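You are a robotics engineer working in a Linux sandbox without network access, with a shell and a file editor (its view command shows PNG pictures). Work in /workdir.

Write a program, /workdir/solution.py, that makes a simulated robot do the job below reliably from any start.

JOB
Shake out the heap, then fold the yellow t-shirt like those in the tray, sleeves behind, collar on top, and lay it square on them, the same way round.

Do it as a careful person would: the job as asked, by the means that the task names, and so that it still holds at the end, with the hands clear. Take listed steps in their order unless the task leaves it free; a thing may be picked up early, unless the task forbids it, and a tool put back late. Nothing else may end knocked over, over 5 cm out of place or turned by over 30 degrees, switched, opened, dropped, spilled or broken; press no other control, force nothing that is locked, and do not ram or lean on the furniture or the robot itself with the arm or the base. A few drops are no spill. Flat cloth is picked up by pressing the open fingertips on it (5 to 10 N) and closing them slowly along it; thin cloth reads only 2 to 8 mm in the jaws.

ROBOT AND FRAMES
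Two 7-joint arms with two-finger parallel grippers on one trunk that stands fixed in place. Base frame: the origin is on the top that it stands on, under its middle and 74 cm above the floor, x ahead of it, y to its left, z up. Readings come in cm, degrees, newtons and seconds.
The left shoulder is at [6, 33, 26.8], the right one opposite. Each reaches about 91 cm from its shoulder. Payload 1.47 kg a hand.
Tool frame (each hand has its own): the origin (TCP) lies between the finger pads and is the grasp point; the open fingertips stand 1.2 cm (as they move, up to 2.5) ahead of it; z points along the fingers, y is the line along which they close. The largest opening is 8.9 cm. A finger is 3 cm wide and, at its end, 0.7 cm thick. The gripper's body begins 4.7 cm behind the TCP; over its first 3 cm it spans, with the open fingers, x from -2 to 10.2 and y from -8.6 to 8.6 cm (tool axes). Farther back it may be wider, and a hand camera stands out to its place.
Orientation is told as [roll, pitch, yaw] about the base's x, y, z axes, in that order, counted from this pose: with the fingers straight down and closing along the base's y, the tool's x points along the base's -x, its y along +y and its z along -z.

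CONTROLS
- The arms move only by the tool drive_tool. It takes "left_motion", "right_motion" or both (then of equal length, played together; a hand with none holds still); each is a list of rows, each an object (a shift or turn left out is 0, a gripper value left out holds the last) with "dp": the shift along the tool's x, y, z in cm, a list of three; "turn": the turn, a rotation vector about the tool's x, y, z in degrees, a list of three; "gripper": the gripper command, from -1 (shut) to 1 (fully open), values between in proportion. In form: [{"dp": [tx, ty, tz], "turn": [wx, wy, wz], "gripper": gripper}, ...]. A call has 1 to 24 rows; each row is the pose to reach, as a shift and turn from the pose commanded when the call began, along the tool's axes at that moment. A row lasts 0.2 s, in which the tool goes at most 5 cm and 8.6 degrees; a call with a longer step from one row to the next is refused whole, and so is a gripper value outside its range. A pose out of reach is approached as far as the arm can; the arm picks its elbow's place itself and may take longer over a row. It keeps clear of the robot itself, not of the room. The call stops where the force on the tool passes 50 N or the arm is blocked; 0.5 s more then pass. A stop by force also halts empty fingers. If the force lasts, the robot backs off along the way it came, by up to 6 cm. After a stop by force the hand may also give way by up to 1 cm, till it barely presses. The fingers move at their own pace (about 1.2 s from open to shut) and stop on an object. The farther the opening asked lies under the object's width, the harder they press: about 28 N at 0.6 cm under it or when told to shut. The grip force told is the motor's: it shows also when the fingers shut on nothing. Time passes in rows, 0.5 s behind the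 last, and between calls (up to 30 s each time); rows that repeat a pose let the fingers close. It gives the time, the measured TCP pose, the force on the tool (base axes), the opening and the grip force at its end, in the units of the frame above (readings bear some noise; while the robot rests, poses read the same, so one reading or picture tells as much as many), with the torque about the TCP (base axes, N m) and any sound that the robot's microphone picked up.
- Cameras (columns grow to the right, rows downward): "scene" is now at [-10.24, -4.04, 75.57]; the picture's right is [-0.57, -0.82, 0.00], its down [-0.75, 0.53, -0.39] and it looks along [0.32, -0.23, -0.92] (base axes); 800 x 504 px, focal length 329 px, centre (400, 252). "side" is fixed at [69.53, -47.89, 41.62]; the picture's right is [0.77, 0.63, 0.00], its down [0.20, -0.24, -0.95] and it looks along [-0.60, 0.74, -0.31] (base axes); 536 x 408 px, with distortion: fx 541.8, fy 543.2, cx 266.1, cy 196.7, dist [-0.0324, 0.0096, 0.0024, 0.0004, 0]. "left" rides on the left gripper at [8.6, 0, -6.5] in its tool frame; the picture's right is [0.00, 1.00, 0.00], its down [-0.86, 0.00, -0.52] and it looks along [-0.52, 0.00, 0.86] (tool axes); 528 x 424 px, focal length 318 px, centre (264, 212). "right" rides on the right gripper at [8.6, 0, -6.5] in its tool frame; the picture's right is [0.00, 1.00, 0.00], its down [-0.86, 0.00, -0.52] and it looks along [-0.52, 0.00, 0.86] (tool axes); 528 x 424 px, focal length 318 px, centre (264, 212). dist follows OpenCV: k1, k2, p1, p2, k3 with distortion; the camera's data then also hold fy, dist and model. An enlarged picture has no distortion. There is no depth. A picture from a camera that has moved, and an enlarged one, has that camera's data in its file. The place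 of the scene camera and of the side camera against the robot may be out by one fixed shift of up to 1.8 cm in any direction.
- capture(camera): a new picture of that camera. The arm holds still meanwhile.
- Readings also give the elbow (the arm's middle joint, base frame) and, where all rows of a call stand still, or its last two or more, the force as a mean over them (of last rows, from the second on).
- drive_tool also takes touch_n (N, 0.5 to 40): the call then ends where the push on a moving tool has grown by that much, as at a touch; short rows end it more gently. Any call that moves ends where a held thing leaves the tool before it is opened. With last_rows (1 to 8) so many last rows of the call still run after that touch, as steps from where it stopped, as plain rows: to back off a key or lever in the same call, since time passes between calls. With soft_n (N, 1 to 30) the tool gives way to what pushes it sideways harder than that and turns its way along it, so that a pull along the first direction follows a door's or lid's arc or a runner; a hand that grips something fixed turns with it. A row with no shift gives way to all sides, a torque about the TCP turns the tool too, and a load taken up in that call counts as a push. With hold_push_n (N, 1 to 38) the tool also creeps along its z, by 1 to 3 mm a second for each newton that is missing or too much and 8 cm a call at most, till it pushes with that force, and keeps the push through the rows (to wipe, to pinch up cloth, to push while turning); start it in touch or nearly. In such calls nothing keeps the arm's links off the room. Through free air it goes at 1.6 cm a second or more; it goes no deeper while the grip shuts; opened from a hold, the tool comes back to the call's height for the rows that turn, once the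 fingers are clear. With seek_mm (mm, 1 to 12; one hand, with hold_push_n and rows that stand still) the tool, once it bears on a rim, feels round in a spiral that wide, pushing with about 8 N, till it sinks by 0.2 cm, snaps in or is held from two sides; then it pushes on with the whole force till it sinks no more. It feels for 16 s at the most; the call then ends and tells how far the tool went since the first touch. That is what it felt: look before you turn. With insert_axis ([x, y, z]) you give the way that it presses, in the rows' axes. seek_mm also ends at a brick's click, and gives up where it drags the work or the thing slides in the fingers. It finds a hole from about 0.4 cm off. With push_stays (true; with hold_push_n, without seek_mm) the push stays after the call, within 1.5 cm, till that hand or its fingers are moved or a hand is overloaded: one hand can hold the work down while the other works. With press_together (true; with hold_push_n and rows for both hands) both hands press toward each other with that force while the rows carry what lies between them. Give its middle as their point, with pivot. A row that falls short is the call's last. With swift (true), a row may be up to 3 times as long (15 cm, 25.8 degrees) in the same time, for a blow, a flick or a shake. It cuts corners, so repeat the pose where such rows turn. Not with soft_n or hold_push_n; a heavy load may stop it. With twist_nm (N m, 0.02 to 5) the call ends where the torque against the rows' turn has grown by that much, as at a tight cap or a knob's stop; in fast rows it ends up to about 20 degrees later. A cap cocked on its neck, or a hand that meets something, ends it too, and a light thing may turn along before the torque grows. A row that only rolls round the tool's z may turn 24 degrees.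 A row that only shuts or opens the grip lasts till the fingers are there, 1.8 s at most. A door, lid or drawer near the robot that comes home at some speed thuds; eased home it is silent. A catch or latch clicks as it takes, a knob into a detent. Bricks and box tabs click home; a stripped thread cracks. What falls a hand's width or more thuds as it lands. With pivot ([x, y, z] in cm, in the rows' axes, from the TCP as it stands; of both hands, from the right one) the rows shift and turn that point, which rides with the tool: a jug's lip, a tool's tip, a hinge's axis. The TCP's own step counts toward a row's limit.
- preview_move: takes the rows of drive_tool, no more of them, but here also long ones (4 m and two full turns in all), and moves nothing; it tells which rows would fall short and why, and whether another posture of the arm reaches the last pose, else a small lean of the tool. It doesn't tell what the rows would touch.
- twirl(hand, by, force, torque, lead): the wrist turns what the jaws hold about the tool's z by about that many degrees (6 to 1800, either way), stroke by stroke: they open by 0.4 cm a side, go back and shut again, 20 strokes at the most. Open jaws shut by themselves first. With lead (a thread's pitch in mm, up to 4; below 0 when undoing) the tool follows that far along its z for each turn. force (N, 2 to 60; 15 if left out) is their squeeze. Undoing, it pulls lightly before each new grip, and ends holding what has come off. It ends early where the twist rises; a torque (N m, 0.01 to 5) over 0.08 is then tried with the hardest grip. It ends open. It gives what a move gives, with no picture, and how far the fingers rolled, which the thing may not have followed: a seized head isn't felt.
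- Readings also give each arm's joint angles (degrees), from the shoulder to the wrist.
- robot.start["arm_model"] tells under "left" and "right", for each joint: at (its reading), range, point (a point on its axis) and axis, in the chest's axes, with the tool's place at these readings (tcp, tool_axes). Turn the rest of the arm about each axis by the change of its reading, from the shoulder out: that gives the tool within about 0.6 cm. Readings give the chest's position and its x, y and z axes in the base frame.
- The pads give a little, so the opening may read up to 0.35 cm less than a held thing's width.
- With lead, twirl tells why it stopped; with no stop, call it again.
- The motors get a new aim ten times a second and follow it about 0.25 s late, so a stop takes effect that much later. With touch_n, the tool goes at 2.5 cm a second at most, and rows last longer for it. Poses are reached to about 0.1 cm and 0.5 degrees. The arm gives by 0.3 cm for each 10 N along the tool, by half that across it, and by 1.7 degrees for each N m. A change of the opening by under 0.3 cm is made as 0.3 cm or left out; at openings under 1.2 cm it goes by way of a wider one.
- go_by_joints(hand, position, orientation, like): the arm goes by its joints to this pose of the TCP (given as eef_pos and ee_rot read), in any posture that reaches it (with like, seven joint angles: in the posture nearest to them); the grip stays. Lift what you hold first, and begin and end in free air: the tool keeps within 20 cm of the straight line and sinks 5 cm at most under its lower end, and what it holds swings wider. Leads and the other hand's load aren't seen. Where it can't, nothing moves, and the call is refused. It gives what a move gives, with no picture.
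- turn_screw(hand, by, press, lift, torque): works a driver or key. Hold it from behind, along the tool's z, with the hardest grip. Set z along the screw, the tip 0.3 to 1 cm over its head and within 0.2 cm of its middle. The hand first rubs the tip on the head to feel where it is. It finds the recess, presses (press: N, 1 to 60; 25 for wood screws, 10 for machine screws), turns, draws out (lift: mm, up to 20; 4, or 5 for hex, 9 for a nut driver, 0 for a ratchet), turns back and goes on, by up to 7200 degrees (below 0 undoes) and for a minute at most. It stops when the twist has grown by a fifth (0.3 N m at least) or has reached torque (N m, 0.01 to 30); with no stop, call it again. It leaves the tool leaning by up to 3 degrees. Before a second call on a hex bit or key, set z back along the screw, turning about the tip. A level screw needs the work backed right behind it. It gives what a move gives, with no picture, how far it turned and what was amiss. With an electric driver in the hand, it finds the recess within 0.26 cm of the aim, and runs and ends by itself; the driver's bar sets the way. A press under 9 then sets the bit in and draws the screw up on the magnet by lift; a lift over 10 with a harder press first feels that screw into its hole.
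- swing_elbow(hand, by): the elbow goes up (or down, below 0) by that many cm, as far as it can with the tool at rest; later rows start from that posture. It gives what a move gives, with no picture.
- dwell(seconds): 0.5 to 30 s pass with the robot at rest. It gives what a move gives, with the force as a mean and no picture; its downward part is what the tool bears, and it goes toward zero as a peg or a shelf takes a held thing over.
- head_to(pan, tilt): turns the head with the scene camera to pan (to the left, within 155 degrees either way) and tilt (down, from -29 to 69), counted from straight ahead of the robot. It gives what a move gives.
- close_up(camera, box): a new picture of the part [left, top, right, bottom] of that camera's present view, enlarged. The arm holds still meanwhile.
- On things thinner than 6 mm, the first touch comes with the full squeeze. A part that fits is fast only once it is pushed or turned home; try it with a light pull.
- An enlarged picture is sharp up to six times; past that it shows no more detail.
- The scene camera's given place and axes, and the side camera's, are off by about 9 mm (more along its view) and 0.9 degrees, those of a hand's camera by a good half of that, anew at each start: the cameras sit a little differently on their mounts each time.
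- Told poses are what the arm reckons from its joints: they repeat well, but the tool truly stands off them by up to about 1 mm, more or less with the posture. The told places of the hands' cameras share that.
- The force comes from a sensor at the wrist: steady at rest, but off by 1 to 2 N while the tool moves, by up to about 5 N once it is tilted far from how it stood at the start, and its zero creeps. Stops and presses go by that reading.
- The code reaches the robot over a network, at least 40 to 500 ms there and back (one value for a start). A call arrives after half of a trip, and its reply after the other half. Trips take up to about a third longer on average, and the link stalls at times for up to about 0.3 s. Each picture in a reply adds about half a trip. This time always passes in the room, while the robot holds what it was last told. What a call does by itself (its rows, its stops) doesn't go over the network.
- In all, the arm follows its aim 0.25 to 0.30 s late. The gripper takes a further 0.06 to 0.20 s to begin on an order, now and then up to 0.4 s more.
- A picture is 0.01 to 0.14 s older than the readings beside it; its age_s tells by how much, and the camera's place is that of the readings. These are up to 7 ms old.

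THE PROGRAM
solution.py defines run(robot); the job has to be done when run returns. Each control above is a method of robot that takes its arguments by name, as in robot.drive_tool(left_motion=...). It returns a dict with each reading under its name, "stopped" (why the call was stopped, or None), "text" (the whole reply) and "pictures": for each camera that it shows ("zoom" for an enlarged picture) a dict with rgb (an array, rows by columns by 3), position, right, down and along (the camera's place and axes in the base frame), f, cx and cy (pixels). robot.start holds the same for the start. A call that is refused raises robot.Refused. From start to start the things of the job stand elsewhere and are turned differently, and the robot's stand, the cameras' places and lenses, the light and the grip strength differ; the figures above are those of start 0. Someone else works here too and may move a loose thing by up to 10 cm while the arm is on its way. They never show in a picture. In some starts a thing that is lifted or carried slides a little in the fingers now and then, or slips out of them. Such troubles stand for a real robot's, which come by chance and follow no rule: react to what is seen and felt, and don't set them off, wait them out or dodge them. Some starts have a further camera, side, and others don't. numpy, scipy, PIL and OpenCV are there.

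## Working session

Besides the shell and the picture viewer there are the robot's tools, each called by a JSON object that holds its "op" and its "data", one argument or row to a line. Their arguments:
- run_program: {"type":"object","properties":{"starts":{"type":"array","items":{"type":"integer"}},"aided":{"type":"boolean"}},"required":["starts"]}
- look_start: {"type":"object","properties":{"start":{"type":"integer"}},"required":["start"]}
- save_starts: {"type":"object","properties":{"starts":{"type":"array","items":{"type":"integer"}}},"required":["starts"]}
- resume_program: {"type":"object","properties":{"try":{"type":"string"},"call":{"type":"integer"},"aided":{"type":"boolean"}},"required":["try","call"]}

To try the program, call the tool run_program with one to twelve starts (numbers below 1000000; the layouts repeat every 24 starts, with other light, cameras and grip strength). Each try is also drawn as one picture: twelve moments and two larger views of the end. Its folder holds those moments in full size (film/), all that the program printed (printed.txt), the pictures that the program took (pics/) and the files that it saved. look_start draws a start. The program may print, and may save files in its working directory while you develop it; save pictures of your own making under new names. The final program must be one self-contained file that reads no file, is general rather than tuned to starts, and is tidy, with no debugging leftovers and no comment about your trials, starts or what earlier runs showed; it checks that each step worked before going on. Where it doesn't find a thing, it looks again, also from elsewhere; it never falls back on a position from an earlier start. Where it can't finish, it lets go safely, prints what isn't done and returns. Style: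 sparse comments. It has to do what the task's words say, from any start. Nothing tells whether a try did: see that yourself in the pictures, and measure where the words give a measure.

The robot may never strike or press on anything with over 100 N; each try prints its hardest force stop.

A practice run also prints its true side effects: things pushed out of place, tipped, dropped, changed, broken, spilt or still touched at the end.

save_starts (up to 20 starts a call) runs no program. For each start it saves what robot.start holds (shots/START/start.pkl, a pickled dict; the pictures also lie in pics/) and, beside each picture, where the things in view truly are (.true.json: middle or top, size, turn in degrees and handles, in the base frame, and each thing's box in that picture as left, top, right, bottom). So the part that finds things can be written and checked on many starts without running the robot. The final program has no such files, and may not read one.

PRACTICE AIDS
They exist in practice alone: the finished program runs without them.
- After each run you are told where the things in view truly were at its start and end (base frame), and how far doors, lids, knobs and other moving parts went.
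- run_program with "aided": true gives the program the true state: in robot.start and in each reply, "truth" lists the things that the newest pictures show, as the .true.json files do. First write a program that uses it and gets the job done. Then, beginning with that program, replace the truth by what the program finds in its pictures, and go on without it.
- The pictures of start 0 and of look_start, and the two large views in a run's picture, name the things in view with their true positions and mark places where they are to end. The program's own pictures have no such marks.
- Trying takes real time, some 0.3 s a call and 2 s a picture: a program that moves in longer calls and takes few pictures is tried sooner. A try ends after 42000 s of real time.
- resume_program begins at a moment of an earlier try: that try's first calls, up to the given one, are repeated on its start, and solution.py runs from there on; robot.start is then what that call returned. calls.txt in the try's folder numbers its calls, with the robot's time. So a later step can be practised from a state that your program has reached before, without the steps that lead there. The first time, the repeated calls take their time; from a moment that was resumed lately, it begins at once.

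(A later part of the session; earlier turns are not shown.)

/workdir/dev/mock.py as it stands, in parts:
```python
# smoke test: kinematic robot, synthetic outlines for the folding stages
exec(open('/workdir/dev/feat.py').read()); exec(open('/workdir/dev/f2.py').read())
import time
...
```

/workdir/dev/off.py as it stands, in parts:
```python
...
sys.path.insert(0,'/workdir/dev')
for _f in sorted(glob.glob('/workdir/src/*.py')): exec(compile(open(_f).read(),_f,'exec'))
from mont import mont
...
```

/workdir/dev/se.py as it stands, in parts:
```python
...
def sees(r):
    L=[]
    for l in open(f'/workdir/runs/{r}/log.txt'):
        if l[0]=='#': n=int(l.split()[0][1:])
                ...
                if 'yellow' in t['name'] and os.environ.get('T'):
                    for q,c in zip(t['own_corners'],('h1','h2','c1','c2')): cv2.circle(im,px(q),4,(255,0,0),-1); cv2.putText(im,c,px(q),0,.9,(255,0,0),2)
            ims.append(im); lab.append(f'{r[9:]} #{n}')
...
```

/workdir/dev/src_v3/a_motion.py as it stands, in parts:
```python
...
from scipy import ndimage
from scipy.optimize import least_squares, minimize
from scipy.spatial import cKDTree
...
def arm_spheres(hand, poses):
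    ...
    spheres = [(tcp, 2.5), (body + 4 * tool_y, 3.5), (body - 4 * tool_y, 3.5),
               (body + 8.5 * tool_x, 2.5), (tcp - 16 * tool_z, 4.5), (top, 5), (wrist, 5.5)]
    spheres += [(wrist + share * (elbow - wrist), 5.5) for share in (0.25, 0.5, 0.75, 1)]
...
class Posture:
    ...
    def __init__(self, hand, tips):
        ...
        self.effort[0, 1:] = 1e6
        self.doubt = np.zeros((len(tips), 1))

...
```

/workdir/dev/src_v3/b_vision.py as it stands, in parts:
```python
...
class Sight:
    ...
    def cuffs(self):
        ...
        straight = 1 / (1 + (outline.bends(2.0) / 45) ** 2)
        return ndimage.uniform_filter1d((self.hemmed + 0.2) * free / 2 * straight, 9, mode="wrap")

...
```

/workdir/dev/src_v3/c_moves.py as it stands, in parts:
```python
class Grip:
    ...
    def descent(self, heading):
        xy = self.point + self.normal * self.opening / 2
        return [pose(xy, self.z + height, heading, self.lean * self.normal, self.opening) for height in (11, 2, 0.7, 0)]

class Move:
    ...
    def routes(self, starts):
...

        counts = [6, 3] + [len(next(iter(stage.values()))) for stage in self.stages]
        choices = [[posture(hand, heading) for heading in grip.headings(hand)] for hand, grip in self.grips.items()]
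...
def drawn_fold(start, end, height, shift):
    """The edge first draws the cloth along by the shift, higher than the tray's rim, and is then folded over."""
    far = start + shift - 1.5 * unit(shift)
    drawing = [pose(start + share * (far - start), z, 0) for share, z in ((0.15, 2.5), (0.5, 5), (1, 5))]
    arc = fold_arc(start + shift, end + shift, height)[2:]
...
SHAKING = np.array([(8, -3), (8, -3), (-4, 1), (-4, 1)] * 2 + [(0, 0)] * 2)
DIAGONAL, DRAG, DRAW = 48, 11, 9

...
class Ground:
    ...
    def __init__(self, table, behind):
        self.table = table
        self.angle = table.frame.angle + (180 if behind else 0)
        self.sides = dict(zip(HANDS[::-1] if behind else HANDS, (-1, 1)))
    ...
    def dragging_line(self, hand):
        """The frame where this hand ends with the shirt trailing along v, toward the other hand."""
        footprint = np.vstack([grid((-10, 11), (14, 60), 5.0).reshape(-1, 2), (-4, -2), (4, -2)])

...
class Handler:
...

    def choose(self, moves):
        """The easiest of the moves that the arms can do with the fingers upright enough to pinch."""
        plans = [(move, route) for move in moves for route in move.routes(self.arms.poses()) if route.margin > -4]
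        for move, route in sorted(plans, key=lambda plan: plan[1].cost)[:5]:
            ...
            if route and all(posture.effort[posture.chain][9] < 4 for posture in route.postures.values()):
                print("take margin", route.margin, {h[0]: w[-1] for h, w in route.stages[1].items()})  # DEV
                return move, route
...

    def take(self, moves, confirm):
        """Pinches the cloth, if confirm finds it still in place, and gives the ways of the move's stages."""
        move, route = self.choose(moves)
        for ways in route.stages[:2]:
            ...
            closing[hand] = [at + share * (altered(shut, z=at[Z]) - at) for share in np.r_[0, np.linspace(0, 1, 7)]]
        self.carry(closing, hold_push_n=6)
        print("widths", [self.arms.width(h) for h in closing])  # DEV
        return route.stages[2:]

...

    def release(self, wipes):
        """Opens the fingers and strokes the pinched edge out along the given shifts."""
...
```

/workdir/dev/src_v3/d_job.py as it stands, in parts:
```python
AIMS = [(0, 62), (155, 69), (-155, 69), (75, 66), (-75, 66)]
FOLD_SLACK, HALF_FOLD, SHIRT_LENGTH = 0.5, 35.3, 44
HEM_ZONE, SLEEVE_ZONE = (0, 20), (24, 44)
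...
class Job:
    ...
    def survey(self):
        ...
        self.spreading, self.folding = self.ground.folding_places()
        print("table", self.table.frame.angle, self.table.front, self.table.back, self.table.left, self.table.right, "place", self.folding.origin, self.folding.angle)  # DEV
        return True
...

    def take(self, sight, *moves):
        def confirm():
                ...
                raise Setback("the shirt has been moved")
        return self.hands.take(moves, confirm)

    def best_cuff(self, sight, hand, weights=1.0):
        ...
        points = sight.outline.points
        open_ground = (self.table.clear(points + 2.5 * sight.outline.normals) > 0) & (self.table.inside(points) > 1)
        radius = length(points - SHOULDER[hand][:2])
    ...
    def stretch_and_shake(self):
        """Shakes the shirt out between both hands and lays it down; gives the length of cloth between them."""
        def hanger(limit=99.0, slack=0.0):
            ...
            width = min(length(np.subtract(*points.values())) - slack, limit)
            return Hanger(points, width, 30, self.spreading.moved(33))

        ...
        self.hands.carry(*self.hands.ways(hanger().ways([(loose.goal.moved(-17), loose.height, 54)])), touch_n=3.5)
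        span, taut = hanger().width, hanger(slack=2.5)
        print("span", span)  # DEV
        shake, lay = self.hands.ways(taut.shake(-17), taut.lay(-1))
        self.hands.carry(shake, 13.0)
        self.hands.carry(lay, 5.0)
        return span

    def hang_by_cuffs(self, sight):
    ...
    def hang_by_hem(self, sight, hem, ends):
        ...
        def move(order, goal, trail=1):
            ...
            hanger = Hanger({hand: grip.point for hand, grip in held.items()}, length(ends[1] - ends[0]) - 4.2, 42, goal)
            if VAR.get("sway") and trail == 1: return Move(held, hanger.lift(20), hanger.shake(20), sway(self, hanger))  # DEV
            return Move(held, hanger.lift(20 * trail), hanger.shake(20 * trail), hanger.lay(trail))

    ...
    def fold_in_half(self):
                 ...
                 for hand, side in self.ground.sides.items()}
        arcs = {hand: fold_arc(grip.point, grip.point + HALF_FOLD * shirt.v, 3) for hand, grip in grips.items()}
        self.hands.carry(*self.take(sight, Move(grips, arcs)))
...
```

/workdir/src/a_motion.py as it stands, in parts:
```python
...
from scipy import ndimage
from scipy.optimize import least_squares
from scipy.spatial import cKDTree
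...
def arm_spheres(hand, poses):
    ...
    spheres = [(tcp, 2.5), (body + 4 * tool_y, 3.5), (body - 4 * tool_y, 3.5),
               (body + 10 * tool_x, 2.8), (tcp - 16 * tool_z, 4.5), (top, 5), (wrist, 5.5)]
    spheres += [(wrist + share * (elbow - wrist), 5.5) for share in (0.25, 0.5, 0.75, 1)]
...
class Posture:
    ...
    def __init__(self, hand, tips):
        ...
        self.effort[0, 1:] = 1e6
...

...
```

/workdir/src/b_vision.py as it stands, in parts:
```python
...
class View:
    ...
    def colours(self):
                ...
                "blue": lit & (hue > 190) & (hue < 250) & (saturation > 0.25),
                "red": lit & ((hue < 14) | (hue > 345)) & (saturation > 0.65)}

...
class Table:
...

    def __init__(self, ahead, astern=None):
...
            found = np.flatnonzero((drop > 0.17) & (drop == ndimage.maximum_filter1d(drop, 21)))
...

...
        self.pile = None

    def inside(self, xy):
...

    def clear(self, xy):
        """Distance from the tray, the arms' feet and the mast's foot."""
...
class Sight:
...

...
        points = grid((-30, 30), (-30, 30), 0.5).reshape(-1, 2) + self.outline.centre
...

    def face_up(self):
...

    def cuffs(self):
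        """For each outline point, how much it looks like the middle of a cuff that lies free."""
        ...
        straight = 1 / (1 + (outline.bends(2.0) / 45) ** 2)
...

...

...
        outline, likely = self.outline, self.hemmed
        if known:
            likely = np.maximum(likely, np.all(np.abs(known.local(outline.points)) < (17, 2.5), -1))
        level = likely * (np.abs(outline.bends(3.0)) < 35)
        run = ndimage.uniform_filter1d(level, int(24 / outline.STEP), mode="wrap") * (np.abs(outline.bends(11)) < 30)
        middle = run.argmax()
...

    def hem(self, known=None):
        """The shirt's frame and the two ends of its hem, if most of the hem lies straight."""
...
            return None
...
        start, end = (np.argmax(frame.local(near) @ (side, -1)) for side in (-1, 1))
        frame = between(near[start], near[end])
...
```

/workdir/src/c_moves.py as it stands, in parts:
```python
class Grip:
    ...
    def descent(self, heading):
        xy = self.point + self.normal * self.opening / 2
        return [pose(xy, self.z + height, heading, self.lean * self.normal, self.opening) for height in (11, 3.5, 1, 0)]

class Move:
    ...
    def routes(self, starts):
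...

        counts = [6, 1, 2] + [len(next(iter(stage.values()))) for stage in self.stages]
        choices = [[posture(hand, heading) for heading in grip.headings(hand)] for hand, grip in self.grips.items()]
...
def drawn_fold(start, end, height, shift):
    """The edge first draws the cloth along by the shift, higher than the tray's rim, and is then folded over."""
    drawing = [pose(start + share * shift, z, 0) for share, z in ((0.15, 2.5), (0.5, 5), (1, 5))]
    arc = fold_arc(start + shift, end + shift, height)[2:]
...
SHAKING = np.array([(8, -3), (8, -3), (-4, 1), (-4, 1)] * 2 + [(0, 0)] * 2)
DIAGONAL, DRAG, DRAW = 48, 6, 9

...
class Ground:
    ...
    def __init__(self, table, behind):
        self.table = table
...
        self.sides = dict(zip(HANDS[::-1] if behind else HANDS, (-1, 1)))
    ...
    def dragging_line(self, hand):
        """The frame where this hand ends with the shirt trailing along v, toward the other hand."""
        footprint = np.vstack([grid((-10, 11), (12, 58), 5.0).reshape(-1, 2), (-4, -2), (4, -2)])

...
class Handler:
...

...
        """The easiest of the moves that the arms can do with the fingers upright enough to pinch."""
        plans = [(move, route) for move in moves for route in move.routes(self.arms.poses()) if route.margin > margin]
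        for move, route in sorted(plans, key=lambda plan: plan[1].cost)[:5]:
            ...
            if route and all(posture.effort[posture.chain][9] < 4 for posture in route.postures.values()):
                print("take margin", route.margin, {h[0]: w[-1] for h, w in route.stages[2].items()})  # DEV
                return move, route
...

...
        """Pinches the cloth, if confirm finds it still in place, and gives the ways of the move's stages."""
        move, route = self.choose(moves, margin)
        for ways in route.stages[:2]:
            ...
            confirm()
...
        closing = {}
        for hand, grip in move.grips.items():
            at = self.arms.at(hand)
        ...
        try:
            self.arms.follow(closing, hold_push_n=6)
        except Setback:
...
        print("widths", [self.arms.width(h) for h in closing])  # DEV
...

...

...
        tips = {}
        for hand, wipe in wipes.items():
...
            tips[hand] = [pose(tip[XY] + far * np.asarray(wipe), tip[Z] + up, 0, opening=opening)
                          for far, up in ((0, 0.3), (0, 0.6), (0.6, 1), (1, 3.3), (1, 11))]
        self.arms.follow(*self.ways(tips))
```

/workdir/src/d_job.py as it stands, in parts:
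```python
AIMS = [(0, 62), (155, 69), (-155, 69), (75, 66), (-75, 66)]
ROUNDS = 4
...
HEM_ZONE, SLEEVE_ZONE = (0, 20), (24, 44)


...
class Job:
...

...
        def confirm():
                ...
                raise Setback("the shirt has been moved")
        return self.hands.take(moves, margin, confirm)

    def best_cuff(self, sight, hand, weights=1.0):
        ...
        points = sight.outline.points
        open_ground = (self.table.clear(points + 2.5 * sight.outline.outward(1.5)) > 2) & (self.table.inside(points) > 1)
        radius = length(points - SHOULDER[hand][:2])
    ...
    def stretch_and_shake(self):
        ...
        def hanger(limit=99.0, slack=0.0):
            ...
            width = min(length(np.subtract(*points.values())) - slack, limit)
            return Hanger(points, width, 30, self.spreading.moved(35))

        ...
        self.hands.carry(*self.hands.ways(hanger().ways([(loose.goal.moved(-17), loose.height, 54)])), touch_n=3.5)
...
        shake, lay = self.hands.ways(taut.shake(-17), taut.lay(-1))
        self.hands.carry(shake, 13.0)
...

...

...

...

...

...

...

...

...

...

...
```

View /workdir/view/a.jpg

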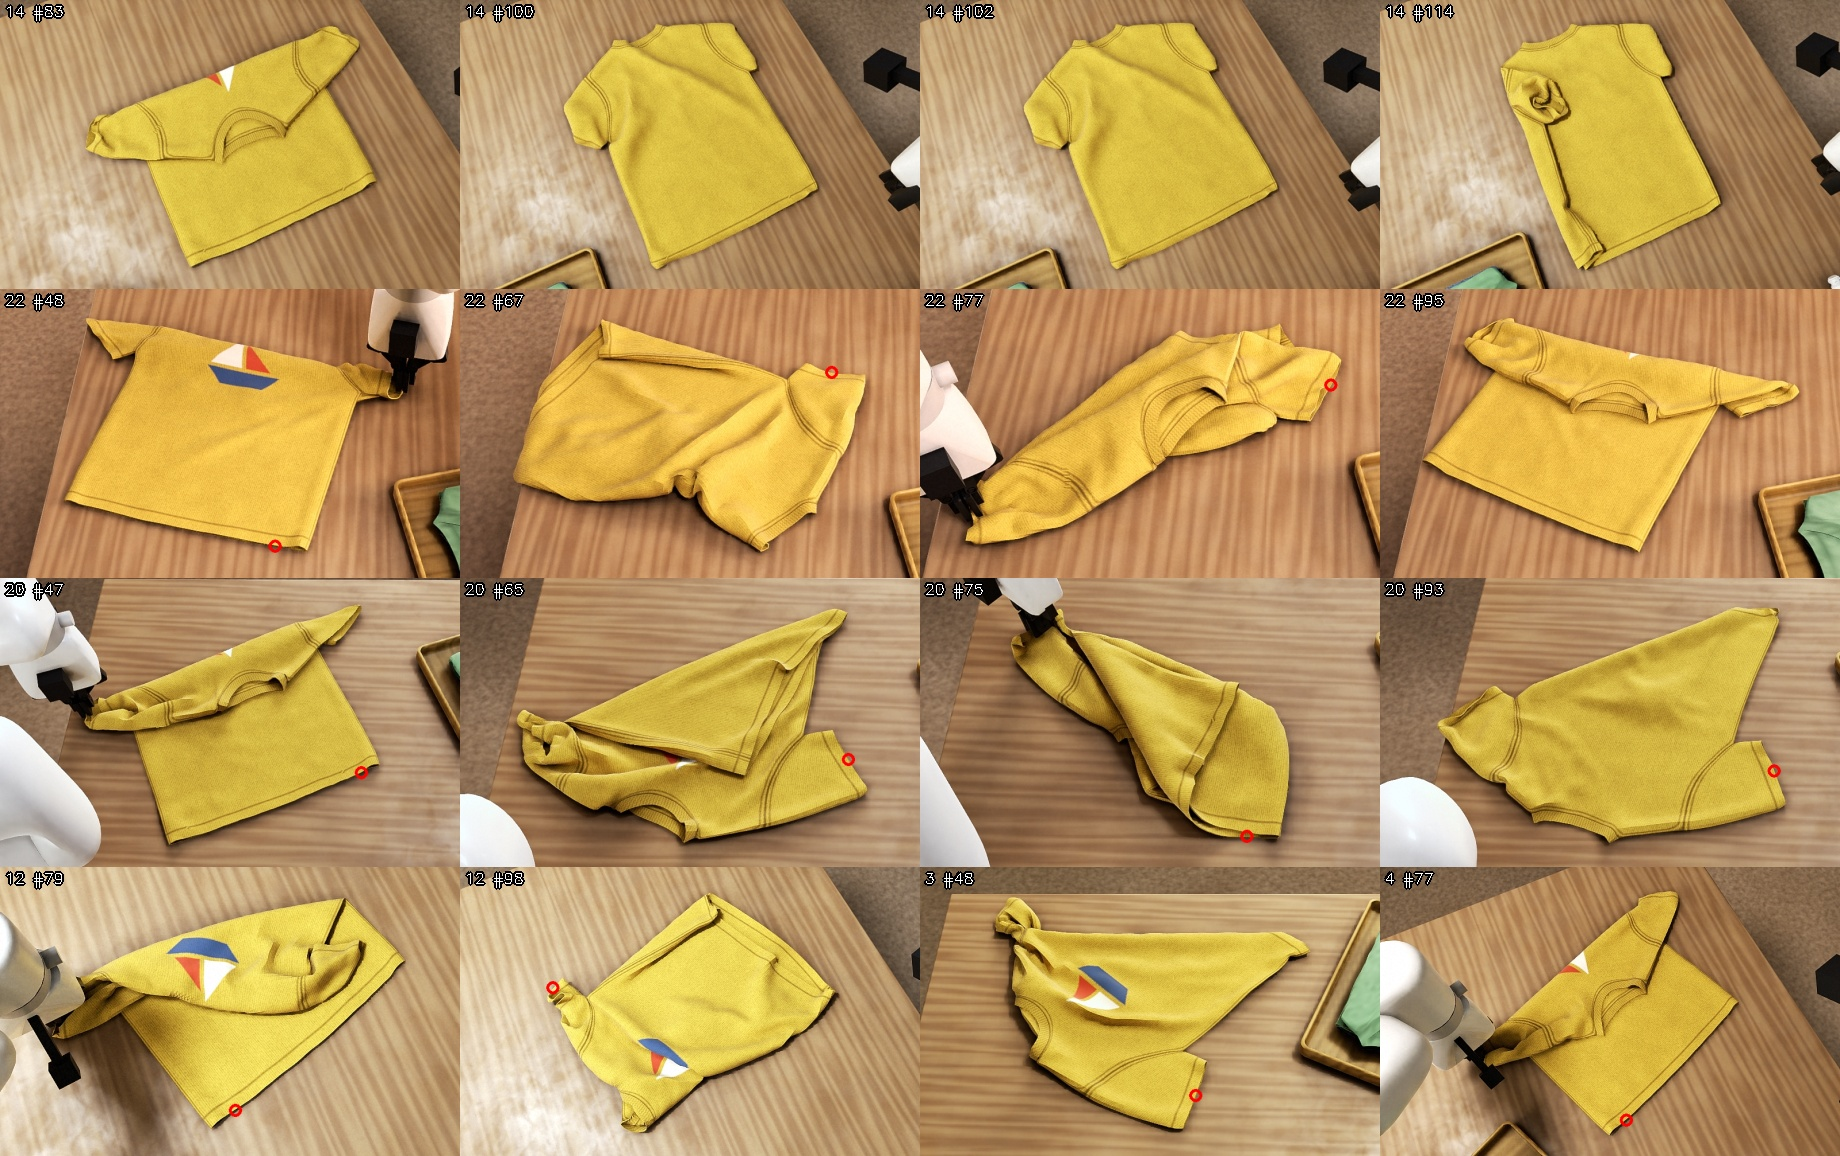

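```bash
cd /workdir; cp -r src dev/src_v3; cat > dev/ed.py <<'E'
def sub(f,*pairs):
    p='/workdir/src/'+{'a':'a_motion','b':'b_vision','c':'c_moves','d':'d_job'}[f]+'.py'; s=open(p).read()
    for a,b in zip(pairs[::2],pairs[1::2]):
        if isinstance(a,tuple):
            i=s.index(a[0]); j=s.index(a[1],i+1); s=s[:i]+b+s[j:]
        else:
            assert s.count(a)==1,(s.count(a),a); s=s.replace(a,b)
    open(p,'w').write(s)
E
cat > /tmp/e.py <<'E'
exec(open('/workdir/dev/ed.py').read())
sub('a','import least_squares, minimize','import least_squares',
'(body + 8.5 * tool_x, 2.5)','(body + 10 * tool_x, 2.8)',
'self.doubt = np.zeros((len(tips), 1))','self.doubt = 1.5 * pinching[:, :1]')
sub('b',('    def __init__(self, ahead, astern=None):','    def clear(self, xy):'),'''    def __init__(self, ahead, astern=None):
        def edge(view, angle, span, nearest):
            red, _, blue = cv2.split(cv2.GaussianBlur(view.rgb, (0, 0), 1))
            warmth = 0.7 * np.log(np.maximum(red - blue, 0.04)) + 0.3 * np.log(red + 0.02)
            lines = view.sample(warmth, lifted(Frame((0, 0), angle).place(grid(span, (nearest, 110), 0.5)), 0), np.nan)
            drops = ndimage.correlate1d(lines, np.clip(np.arange(7, -8, -1), -3, 3) / 18, axis=1)
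            drop = np.percentile(np.nan_to_num(drops), 45, axis=0)
            found = np.flatnonzero((drop > 0.17) & (drop == ndimage.maximum_filter1d(drop, 21)))
            return nearest + found[0] / 2 if len(found) else 110.0

        self.front = edge(ahead, 0, (-28, 28), 25)
        self.left = edge(ahead, 90, (24, min(self.front, 60) - 1), 36)
        self.right = edge(ahead, -90, (1 - min(self.front, 60), -24), 36)
        self.back = edge(astern, 180, (-20, 20), 55) if astern else 5.0
        self.pile = None

    def inside(self, xy):
        x, y = np.moveaxis(xy, -1, 0)
        return np.min([self.front - x, self.back + x, self.left - y, self.right + y], axis=0)

''',
'''        return ndimage.uniform_filter1d((self.hemmed + 0.2) * free / 2 * straight, 9, mode="wrap")''',
'''        outlying = length(outline.points - outline.centre)
        outlying = np.minimum(outlying / (0.8 * outlying.max()), 1)
        return ndimage.uniform_filter1d((self.hemmed + 0.2) * free / 2 * straight * outlying, 9, mode="wrap")''',
('    def face_up(self):','    def cuffs(self):'),'''    def chest_print(self):
        """The points, four to a square cm, at which the print on the chest shows."""
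        points = grid((-30, 30), (-30, 30), 0.5).reshape(-1, 2) + self.outline.centre
        hull = Outline(cv2.convexHull(self.outline.points.astype(np.float32))[:, 0])
        points, colours = points[hull.outside(points) < 0], self.view.colours()
        return points[self.view.sample(colours["blue"] | colours["red"], lifted(points, 0.6)) > 0.5]

    def face_up(self):
        return len(self.chest_print()) > 60

''')
sub('c','self.angle = table.frame.angle + (180 if behind else 0)','self.angle = 180 if behind else 0',
'    far = start + shift - 1.5 * unit(shift)\n','',
'pose(start + share * (far - start), z, 0)','pose(start + share * shift, z, 0)',
'48, 11, 9','48, 6, 9',
'for height in (11, 2, 0.7, 0)]','for height in (11, 3.5, 1, 0)]',
'counts = [6, 3] +','counts = [6, 1, 2] +',
'route.stages[1].items()','route.stages[2].items()',
'grid((-10, 11), (14, 60), 5.0)','grid((-10, 11), (12, 58), 5.0)',
'''        closing = {}
''','''        self.arms.follow(route.stages[2], touch_n=12)
        if any(self.arms.tip(hand)[Z] > grip.z + 1.5 for hand, grip in move.grips.items()):
            raise Setback("the fingers met something above the cloth")
        closing = {}
''',
'''        self.carry(closing, hold_push_n=6)
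''','''        try:
            self.arms.follow(closing, hold_push_n=6)
        except Setback:
            self.arms.follow({hand: way[-1:] for hand, way in closing.items()})
        self.check(closing)
''',
'return route.stages[2:]','return route.stages[3:]',
('    def release(self, wipes):','        self.arms.follow(*self.ways(tips))'),'''    def release(self, wipes, play=1.9):
        """Opens the fingers by the play and strokes the pinched edge out along the given shifts."""
        tips = {}
        for hand, wipe in wipes.items():
            tip, opening = self.arms.tip(hand), self.arms.width(hand) + play
            tips[hand] = [pose(tip[XY] + far * np.asarray(wipe), tip[Z] + up, 0, opening=opening)
                          for far, up in ((0, 0.3), (0, 0.6), (0.6, 1), (1, 3.3), (1, 11))]
''')
sub('d','FOLD_SLACK, HALF_FOLD, SHIRT_LENGTH = 0.5, 35.3, 44','ROUNDS = 4\nHALF_FOLD = 35.3',
'ROUNDS = 4\n\n\ndef run','def run',
'self.table.frame.angle, ','',
'sight.outline.normals) > 0)','sight.outline.outward(1.5)) > 2)',
'; gives the length of cloth between them."""','."""',
'self.spreading.moved(33)','self.spreading.moved(35)',
'''        span, taut = hanger().width, hanger(slack=2.5)
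        print("span", span)  # DEV
''','''        taut = hanger(slack=2.5)
        print("span", taut.width + 2.5)  # DEV
''','        return span\n','',
('    def hang_by_cuffs(self, sight):','    def hang_by_hem('),'''    def far_cuff(self, sight, held):
        """Weights for the outline of a trailing shirt: its free cuff is at the far end, on the side of the print."""
        points, chest = sight.outline.points, sight.chest_print()
        far = length(points - held)
        weights = np.interp(far.max() - far, (2.5, 7, 20), (1, 0.15, 0.01))
        if len(chest) > 4:
            line = Frame(held, bearing(sight.outline.centre - held))
            side = np.clip(line.local(chest.mean(0))[0] / 3, -1, 1)
            weights *= np.interp(side * line.local(points)[:, 0], (-5, -1), (0.2, 1))
        return weights

    def hang_by_cuffs(self, sight):
        """Ends with the hem in view. If a corner of the hem was taken instead, the other cuff comes to lie free."""
        first = self.draw_out(sight)
        second = OTHER[first]
        wipes = {hand: 5 * side * self.spreading.u for hand, side in self.ground.sides.items()}
        sight = self.see()
        _, grip = self.best_cuff(sight, second, self.far_cuff(sight, self.arms.tip(first)[XY]))
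        for _ in range(2):
            self.take(sight, Move({second: grip}))
            self.stretch_and_shake()
            held = [self.arms.tip(hand)[XY] for hand in (first, second)]
            self.hands.release({second: wipes[second]}, 3.2)
            self.arms.park(self.behind, [second])
            sight = self.see()
            distances = [length(sight.outline.points - point) for point in held]
            score, grip = self.best_cuff(sight, second, (distances[0] > 25) & (distances[1] > 12))
            if sight.hem_side() or score < 0.6:
                break
        self.hands.release({first: wipes[first]}, 3.2)

''',
'''            if VAR.get("sway") and trail == 1: return Move(held, hanger.lift(20), hanger.shake(20), sway(self, hanger))  # DEV
''','',
('    def crease(self):','    def follow_shirt('),'''    def crease(self):
        return self.table.pile.size[0] / 2 + 0.5

''',
('    def side_grips(','    def is_packet('),'''    def side_grips(self, sight, side):
        """Grips on the sleeve and beside the hem, as far as these still lie out."""
        shirt, grips = self.shirt, []
        u, v = sight.outermost(shirt, side, *SLEEVE_ZONE)
        if u > self.crease() + 3:
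            edge, normal = sight.edge_near(shirt.place((side * u, np.clip(v - 2, 31, 33.5) if u > 16.4 else v)))
            grips.append(Grip(edge, normal + 0.5 * side * shirt.u, 1.6))
        u = sight.extent(shirt, side, 2.5, 4.5)
        if u > self.crease() + 4:
            grips.append(Grip(shirt.place((side * u, 3.5)), side * shirt.u, 1.9))
        return grips

    def fold_side(self, sight, side, grips):
        """Folds with both hands if they reach, else with the nearer one, the sleeve first."""
        def move(hands, draw=0.0):
            ways = {}
            for hand, grip in zip(hands, grips):
                u, v = shirt.local(grip.point)
                slack, skew, height = (0.2, VAR.get("skew", 2) * (len(hands) < len(grips)), 2.5) if v > 20 else (-0.4, 0, 1.9)
                fold = grip.point, shirt.place((2 * side * (self.crease() + slack) - u, v + skew)), height
                ways[hand] = drawn_fold(*fold, draw * side * shirt.u) if draw else fold_arc(*fold)
            return Move(dict(zip(hands, grips)), ways)

        shirt, stages = self.shirt, None
        if len(grips) == 2:
            draw = side * shirt.local(self.folding.origin)[0]
            draw = min(draw, DRAW + 2) if draw > 4 else 0.0
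            with contextlib.suppress(OutOfReach):
                stages = self.take(sight, move(HANDS, draw), move(HANDS[::-1], draw), margin=-2 if draw else 1.5)
                self.shirt = shirt.moved(0, side * draw)
        [ways] = stages or self.take(sight, *(move([hand]) for hand in HANDS))
        print("side", side, list(ways), [shirt.local(g.point) for g in grips], self.shirt.origin)  # DEV
        self.hands.carry(ways)
        self.hands.release({hand: -3.5 * side * shirt.u for hand in ways})

    def fold_sides(self):
        sight = self.see()
        self.follow_shirt(sight)
        first = int(np.sign(self.spreading.local(self.folding.origin)[0]))
        for side in (first, -first):
            grips = self.side_grips(sight, side)
            if grips:
                return self.fold_side(sight, side, grips)
        return True

''',
'def take(self, sight, *moves):','def take(self, sight, *moves, margin=-4):',
'self.hands.take(moves, confirm)','self.hands.take(moves, margin, confirm)',
('        arcs = {hand: fold_arc(grip.point','        self.hands.carry(*self.take(sight, Move(grips, arcs)))'),
'''        shoulders = [side * sight.extent(shirt, side, 30, 42) for side in (-1, 1)]
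        apart = length(np.subtract(*(grip.point for grip in grips.values())))
        apart = np.clip(np.ptp(shoulders) - 5.2, apart - 1.5, apart)
        arcs = {hand: fold_arc(grips[hand].point, shirt.place((np.mean(shoulders) + side * apart / 2, 2.6 + HALF_FOLD)), 3)
                for hand, side in self.ground.sides.items()}
''')
sub('c','def choose(self, moves):','def choose(self, moves, margin):','route.margin > -4]','route.margin > margin]',
'def take(self, moves, confirm):','def take(self, moves, margin, confirm):','self.choose(moves)','self.choose(moves, margin)')
sub('b',('    def hem(self, known=None):','        start, end = (np.argmax(frame.local(near)'),'''    def hem_side(self, known=None):
        """The frame in the middle of a long, straight, hemmed stretch of the outline, if there is one."""
        outline, likely = self.outline, self.hemmed
        if known:
            likely = np.maximum(likely, np.all(np.abs(known.local(outline.points)) < (17, 2.5), -1))
        level = likely * (np.abs(outline.bends(3.0)) < 35)
        run = ndimage.uniform_filter1d(level, int(24 / outline.STEP), mode="wrap") * (np.abs(outline.bends(11)) < 30)
        middle = run.argmax()
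        return Frame(outline.points[middle], bearing(-outline.outward(10)[middle])) if run[middle] > 0.55 else None

    def hem(self, known=None):
        """The shirt's frame and the two ends of its hem, if most of the hem lies straight."""
        frame = self.hem_side(known)
        if frame is None:
            return None
        near = np.roll(self.outline.points, 90 - self.outline.tree.query(frame.origin)[1], axis=0)[:180]
''')
E
python3 /tmp/e.py; cat > /tmp/t.py <<'E'
__name__='x'
exec(open('/workdir/dev/feat.py').read()); exec(open('/workdir/dev/se.py').read())
J=Job.__new__(Job); J.table=layout(22); J.table.back=J.table.left=J.table.right=99; J.table.pile.frame=Frame((0,90),0)
import io,contextlib
for r in sorted(glob.glob('runs/027*')):
    r=r[5:]; L=sees(r); log=open(f'runs/{r}/log.txt').read(); rear=log.count('calib')>1
    for k in (0,1):
        n=L[k+rear][0]; s=sight(r,n); T=[t for t in P(r,n)['truth'] if 'yellow' in t['name']][0]
        w=1
        if k:
            held=np.array(eval(re.findall(r'\n     [lr] (\[.*?\])',log[:log.index('#%d '%n)])[-1]))[:2]; w=J.far_cuff(s,held)
        c=s.cuffs()*w; print(r,k,'%.2f'%c.max(),length(np.array(T['own_corners'])[:,:2]-s.outline.points[c.argmax()]).round(0),end=' | ')
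    print([(len(sight(r,n).chest_print()),int(bool(sight(r,n).hem_side()))) for n,_ in L[1+rear:6+rear]])
E
python3 /tmp/t.py; cat dev/mock.py | head -70
```

```text
027_start0 0 1.02 [18. 13.  2. 22.] | 027_start0 1 1.09 [14. 13. 40.  4.] | [(0, 0), (0, 1), (6, 0), (0, 0), (55, 0)]
027_start1 0 1.04 [18. 13.  3. 22.] | 027_start1 1 0.30 [14. 16. 43.  3.] | [(51, 0), (1, 1), (2, 0), (0, 0), (56, 0)]
027_start12 0 1.06 [18. 13.  2. 22.] | 027_start12 1 0.38 [13. 15. 44.  3.] | [(42, 0), (78, 1), (48, 1), (0, 0), (0, 0)]
027_start14 0 1.04 [18. 13.  3. 22.] | 027_start14 1 1.05 [ 8. 16. 43.  5.] | [(81, 0), (4, 1), (0, 1), (0, 1), (0, 1)]
027_start19 0 1.04 [18. 13.  2. 22.] | 027_start19 1 0.34 [ 2. 14. 39.  9.] | [(0, 0), (80, 0), (1, 1), (0, 1), (0, 1)]
027_start2 0 1.04 [18. 13.  3. 22.] | 027_start2 1 0.20 [12. 15. 45.  3.] | [(28, 0), (79, 0), (3, 1), (0, 1), (0, 1)]
027_start20 0 1.08 [19. 13.  3. 22.] | 027_start20 1 0.08 [12. 15. 43.  3.] | [(58, 0), (0, 1), (6, 1), (0, 1), (0, 0)]
027_start22 0 1.07 [18. 13.  3. 22.] | 027_start22 1 0.58 [ 7. 15. 44.  3.] | [(100, 0), (99, 1), (0, 1), (0, 0), (0, 1)]
027_start3 0 0.79 [17. 12.  2. 21.] | 027_start3 1 0.36 [12. 16. 43.  1.] | [(10, 0), (73, 0), (0, 0), (0, 0), (89, 0)]
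027_start4 0 1.06 [18. 13.  3. 22.] | 027_start4 1 1.13 [ 8. 16. 43.  5.] | [(83, 0), (6, 1), (24, 1), (27, 1), (19, 0)]
027_start7 0 1.03 [18. 13.  2. 22.] | 027_start7 1 0.67 [ 2. 14. 40. 13.] | [(0, 0), (72, 1), (5, 1), (0, 1), (0, 1)]
027_start9 0 0.58 [11.  9. 20.  4.] | 027_start9 1 0.46 [ 8.  5.  2. 35.] | [(0, 0), (0, 0), (0, 1)]
# smoke test: kinematic robot, synthetic outlines for the folding stages
exec(open('/workdir/dev/feat.py').read()); exec(open('/workdir/dev/f2.py').read())
import time
def checkpoint(J,s): pass
class Mock:
    class Refused(Exception): pass
    def __init__(s):
        s.st=pickle.load(open('/workdir/shots/7/start.pkl','rb')); s.start=dict(s.st); s.pan=0; s.n=0; s.h={h:180*-SIDE[h] for h in HANDS}
    def r(s): return dict(s.st,text='',stopped=None)
    def set(s,h,p,A):
        s.st[h+'_eef_pos']=p; s.st[h+'_ee_rot']=Rotation.from_matrix(A@TOOL_DOWN).as_euler('xyz',degrees=True); s.h[h]+=wrap(bearing(A[:,0])-s.h[h])
        s.st[h+'_joint angles']=[0]*6+[SIDE[h]*(s.h[h]-azimuth(h,p))]
    def drive_tool(s,**k):
        s.n+=1
        for h in HANDS:
            if h+'_motion' in k:
                A=Rotation.from_euler('xyz',s.st[h+'_ee_rot'],degrees=True).as_matrix()@TOOL_DOWN; p=np.array(s.st[h+'_eef_pos']); m=k[h+'_motion']; assert len(m)<=24
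                d=np.diff([[0,0,0]]+[r['dp'] for r in m],axis=0); R=Rotation.from_rotvec([[0,0,0]]+[r['turn'] for r in m],degrees=True); f=3 if k.get('swift') else 1
                assert length(d).max()<5*f and np.degrees((R[:-1].inv()*R[1:]).magnitude()).max()<8.6*f
                for r in m[:1] if 'touch_n' in k else m: s.set(h,p+A@r['dp'],A@Rotation.from_rotvec(r['turn'],degrees=True).as_matrix()); s.st[h+'_width']=max((r['gripper']+1)*4.45,.7)
        return dict(s.r(),stopped='slip' if s.n in FAIL or 'touch_n' in k else None)
    def head_to(s,pan,tilt): s.pan=pan; return s.r()
    def capture(s,camera): return {'pictures':{'scene':P('024_start7',{0:26,155:74,-155:21}[s.pan])}}
    def close_up(s,camera,box): return {'pictures':{'zoom':P('024_start7',{0:27,155:75,-155:22}[s.pan])}}
    def __getattr__(s,n): return lambda **k:s.r()
FAIL=[int(x) for x in sys.argv[1:]]
seq=[27,38,48,62]
def see(J,z=.6,near=None):
    if seq: return sight('024_start7',seq.pop(0))
    v=sight('024_start7',75).view; see.n+=1; M=SHIRT.copy()
    if see.n>2: M[:,0]=np.maximum(M[:,0],-9.6)
    if see.n>3: M[:,0]=np.minimum(M[:,0],9.6)
    if see.n>5: M[:,1]=np.maximum(M[:,1],21)
    return Sight(v,Outline((J.table.pile.frame.moved(-32.5) if z>3 else J.shirt or J.spreading).place(M)))
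see.n=0; Job.see=see; Sight.has_moved=lambda *a:False; Head.sight_fingertips=lambda *a:None; Head.misses=lambda *a:[0]
VAR['sway']=1; t=time.time(); main(Mock()); print(time.time()-t)
```

```bash
cd /workdir; cat > /tmp/t2.py <<'E'
__name__='x'
exec(open('/workdir/dev/feat.py').read()); exec(open('/workdir/dev/se.py').read())
for r in sorted(glob.glob('runs/027*')):
    r=r[5:]; L=sees(r); log=open(f'runs/{r}/log.txt').read(); rear=log.count('calib')>1
    s=sight(r,L[1+rear][0]); h,sa,v=cv2.split(cv2.cvtColor(cv2.GaussianBlur(s.view.rgb,(0,0),1),cv2.COLOR_RGB2HSV))
    m=(h<19)&(sa>.55)&(v>.6); b=(h>190)&(h<250)&(sa>.2); w=(h>15)&(h<34)&(v>.15)
    print(r,m.sum(),*[np.percentile(a[m],(10,50,90)) if m.any() else 0 for a in(h,sa)],'wood',np.percentile(h[w],(.5,5,50)),np.percentile(sa[w],(50,95,99.5)))
E
python3 /tmp/t2.py
```

```text
027_start0 68 [11.56 13.36 17.56] [0.56 0.59 0.63] wood [17.12 22.53 28.88] [0.3  0.63 0.83]
027_start1 1960 [12.65 13.46 15.26] [0.72 0.73 0.74] wood [15.78 21.7  31.76] [0.41 0.6  0.75]
027_start12 1175 [12.77 13.25 15.81] [0.68 0.7  0.71] wood [23.78 27.44 31.75] [0.31 0.63 0.93]
027_start14 1089 [10.83 11.45 14.9 ] [0.66 0.68 0.69] wood [22.21 26.94 30.95] [0.3  0.55 0.91]
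027_start19 249 [14.38 15.   17.15] [0.57 0.6  0.61] wood [25.45 28.54 32.02] [0.37 0.72 0.89]
027_start2 1771 [ 9.59 10.25 14.35] [0.69 0.73 0.74] wood [24.3  26.63 30.16] [0.37 0.59 0.77]
027_start20 1262 [ 9.96 11.29 15.19] [0.69 0.75 0.8 ] wood [25.52 26.36 28.96] [0.44 0.55 0.78]
027_start22 1014 [12.32 12.95 15.88] [0.69 0.7  0.72] wood [25.89 27.1  29.62] [0.48 0.6  0.81]
027_start3 820 [10.67 14.81 16.87] [0.64 0.72 0.82] wood [27.01 28.22 31.18] [0.48 0.6  0.91]
027_start4 1186 [ 9.35 11.05 14.71] [0.73 0.77 0.83] wood [22.42 28.22 31.2 ] [0.43 0.6  0.8 ]
027_start7 539 [ 8.87  9.47 14.51] [0.56 0.61 0.64] wood [21.31 25.08 29.8 ] [0.27 0.57 0.65]
027_start9 0 0 0 wood [23.88 27.83 31.02] [0.39 0.52 0.89]
```

```bash
cd /workdir; cat > /tmp/e.py <<'E'
exec(open('/workdir/dev/ed.py').read())
sub('b','''"red": lit & ((hue < 14) | (hue > 345)) & (saturation > 0.65)}''','''"red": (value > 0.4) & ((hue < 18) | (hue > 345)) & (saturation > 0.53)}''',
'''        outlying = np.minimum(outlying / (0.8 * outlying.max()), 1)
''','''        outlying /= outlying.max()
''','chest_print()) > 60','chest_print()) > 70')
E
python3 /tmp/e.py; python3 /tmp/t.py
sed -i "s/for r in m\[:1\] if 'touch_n' in k else m/for r in m[:1] if k.get('touch_n',9)<5 else m/; s/or 'touch_n' in k else None/or k.get('touch_n',9)<5 else None/" dev/mock.py; timeout 500 python3 dev/mock.py | cut -c1-200 | head -60
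```

```text
027_start0 0 0.98 [18. 13.  2. 22.] | 027_start0 1 0.87 [14. 13. 40.  4.] | [(1, 0), (0, 1), (9, 0), (0, 0), (58, 0)]
027_start1 0 0.99 [18. 13.  2. 22.] | 027_start1 1 0.25 [14. 16. 43.  3.] | [(58, 0), (2, 1), (2, 0), (0, 0), (64, 0)]
027_start12 0 1.00 [18. 13.  2. 22.] | 027_start12 1 0.31 [13. 15. 44.  3.] | [(48, 0), (81, 1), (51, 1), (5, 0), (0, 0)]
027_start14 0 0.99 [18. 13.  3. 22.] | 027_start14 1 0.84 [ 8. 16. 43.  5.] | [(85, 0), (5, 1), (0, 1), (0, 1), (0, 1)]
027_start19 0 0.99 [18. 13.  2. 22.] | 027_start19 1 0.29 [ 2. 14. 39.  9.] | [(3, 0), (83, 0), (6, 1), (0, 1), (0, 1)]
027_start2 0 0.99 [18. 13.  3. 22.] | 027_start2 1 0.17 [12. 15. 45.  3.] | [(29, 0), (80, 0), (5, 1), (0, 1), (0, 1)]
027_start20 0 0.96 [19. 13.  3. 22.] | 027_start20 1 0.08 [12. 15. 43.  3.] | [(62, 0), (0, 1), (2, 1), (0, 1), (0, 0)]
027_start22 0 0.98 [18. 13.  3. 22.] | 027_start22 1 0.48 [ 7. 15. 44.  3.] | [(102, 0), (102, 1), (0, 1), (0, 0), (0, 1)]
027_start3 0 0.76 [17. 12.  2. 21.] | 027_start3 1 0.29 [12. 16. 43.  1.] | [(22, 0), (76, 0), (0, 0), (0, 0), (94, 0)]
027_start4 0 1.00 [18. 13.  2. 22.] | 027_start4 1 0.96 [ 8. 16. 43.  4.] | [(85, 0), (8, 1), (27, 1), (34, 1), (20, 0)]
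027_start7 0 0.98 [18. 13.  2. 22.] | 027_start7 1 0.25 [12. 15. 42.  1.] | [(9, 0), (73, 1), (7, 1), (0, 1), (0, 1)]
027_start9 0 0.52 [17. 13.  1. 21.] | 027_start9 1 0.38 [ 8.  5.  2. 35.] | [(0, 0), (0, 0), (0, 1)]
STAGE survey
pile [-28.13 -20.11] 85.78573378708958 [17.82 21.59]
calib [0.0, 0.0, 0.0, 0.0, 0.0, 0.0, 0.0, 0.0, 0.0] 0 0
pile [-28.13 -20.11] 85.78573378708958 [17.82 21.59]
table 44.5 62.5 43.5 41.5 place [-18.    7.5] 174.0
STAGE shake_out
hem None False
cuff left 0.9835130686012217 (array([23.4 , -7.71]), array([0.6, 0.8]))
cuff right 0.9835130686012217 (array([23.4 , -7.71]), array([0.6, 0.8]))
calib [0.0, 0.0, 0.0, 0.0, 0.0, 0.0, 0.0, 0.0, 0.0] 0 0
cuff right 0.9573051630063792 (array([23.86, -8.23]), array([0.6, 0.8]))
take margin 2.074864387512207 {'r': array([ 23.99,  -8.05,   3.05, 143.43,   2.38,   3.21,   4.3 ])}
widths [0.7]
cuff left 0.7959909248649296 (array([-46.71,  22.23]), array([-0.35,  0.94]))
take margin 9.795961916941174 {'l': array([ -46.79,   22.43,    3.05, -159.77,   -1.38,    3.75,    4.3 ])}
widths [0.7]
span 46.50058343324419
cuff left 0.29674542094547146 (array([-28.17,  -0.12]), array([ 1.  , -0.09]))
STAGE shake_out
hem None False
cuff left 0.2741704836383255 (array([-50.86,  -2.45]), array([ 0.43, -0.9 ]))
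cuff right 0.2741704836383255 (array([-50.86,  -2.45]), array([ 0.43, -0.9 ]))
cuff right 0.2741704836383255 (array([-50.86,  -2.45]), array([ 0.43, -0.9 ]))
take margin 2.074864387512207 {'r': array([-50.77,  -2.65,   3.05,  25.33,   1.71,  -3.62,   4.3 ])}
widths [0.7]
cuff left 0.17647373533358202 (array([-45.45,  41.4 ]), array([0.61, 0.8 ]))
take margin 2.9371738558914635 {'l': array([ -45.09,   41.4 ,    3.03, -217.33,    8.12,   -1.16,    4.3 ])}
widths [0.7]
span 46.50058343324414
cuff left 0.18194614956932914 (array([-20.47,   7.16]), array([-0.1 , -0.99]))
STAGE shake_out
hem None False
cuff left 0.21154080964466074 (array([-60.43,  14.42]), array([-0.95, -0.32]))
cuff right 0.18383542682594578 (array([-19.71,  26.38]), array([0.1 , 0.99]))
cuff right 0.18383542682594578 (array([-19.71,  26.38]), array([0.1 , 0.99]))
take margin -1.7656395435333252 {'r': array([-19.02,  26.51,   2.96, 174.  ,  16.74,   1.94,   4.3 ])}
widths [0.7]
cuff left 0.18383542682594578 (array([-19.71,  26.38]), array([0.1 , 0.99]))
take margin 4.4907323791280715 {'l': array([ -20.05,   26.63,    3.02, -186.  ,   -8.48,    4.91,    4.3 ])}
widths [0.7]
span 46.50058343324413
cuff left 0.16290887589303035 (array([-58.91,  27.71]), array([-0.87,  0.49]))
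STAGE shake_out
hem None False
cuff left 0.1962303852162376 (array([-60.42,  14.41]), array([-0.95, -0.31]))
cuff right 0.06024335802443208 (array([-38.68,  11.67]), array([ 0.99, -0.1 ]))
cuff left 0.1962303852162376 (array([-60.42,  14.41]), array([-0.95, -0.31]))
take margin 1.2802180122715399 {'l': array([ -60.26,   13.89,    2.99, -251.65,    5.15,  -12.46,    4.3 ])}
widths [0.7]
cuff right 0.06024335802443208 (array([-38.68,  11.67]), array([ 0.99, -0.1 ]))
take margin 3.216525077819824 {'r': array([-38.54,  10.93,   2.94,  84.  ,   2.11, -18.22,   4.3 ])}
widths [0.7]
span 35.234711729508795
cuff right 0.06024335802443208 (array([-38.68,  11.67]), array([ 0.99, -0.1 ]))
STAGE shake_out
hem None False
cuff left 0.1962303852162376 (array([-60.42,  14.41]), array([-0.95, -0.31]))
cuff right 0.06024335802443208 (array([-38.68,  11.67]), array([ 0.99, -0.1 ]))
cuff left 0.1962303852162376 (array([-60.42,  14.41]), array([-0.95, -0.31]))
take margin 1.2802180122715399 {'l': array([ -60.26,   13.89,    2.99, -251.65,    5.15,  -12.46,    4.3 ])}Traceback (most recent call last):
  File "/workdir/dev/mock.py", line 36, in <module>
    VAR['sway']=1; t=time.time(); main(Mock()); print(time.time()-t)
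                                  ~~~~^^^^^^^^
  File "/workdir/src/d_job.py", line 344, in run
    job.work()
    ~~~~~~~~^^
  File "/workdir/src/d_job.py", line 333, in work
    self.complete(stage, moves)
    ~~~~~~~~~~~~~^^^^^^^^^^^^^^
  File "/workdir/src/d_job.py", line 318, in complete
    if stage():
       ~~~~~^^
  File "/workdir/src/d_job.py", line 195, in shake_out
    return self.hang_by_cuffs(sight)
           ~~~~~~~~~~~~~~~~~~^^^^^^^
  File "/workdir/src/d_job.py", line 132, in hang_by_cuffs
    first = self.draw_out(sight)
  File "/workdir/src/d_job.py", line 98, in draw_out
    lift, lay = self.take(sight, dragging(hand, self.best_cuff(sight, hand)[1], self.ground.dragging_line(hand)))
                                                ~~~~~~~~~~~~~~^^^^^^^^^^^^^
  File "/workdir/src/d_job.py", line 88, in best_cuff
    print("cuff", hand, scores.max(), sight.edge(scores.argmax()))  # DEV
    ~~~~~^^^^^^^^^^^^^^^^^^^^^^^^^^^^^^^^^^^^^^^^^^^^^^^^^^^^^^^^^
BrokenPipeError: [Errno 32] Broken pipe
```

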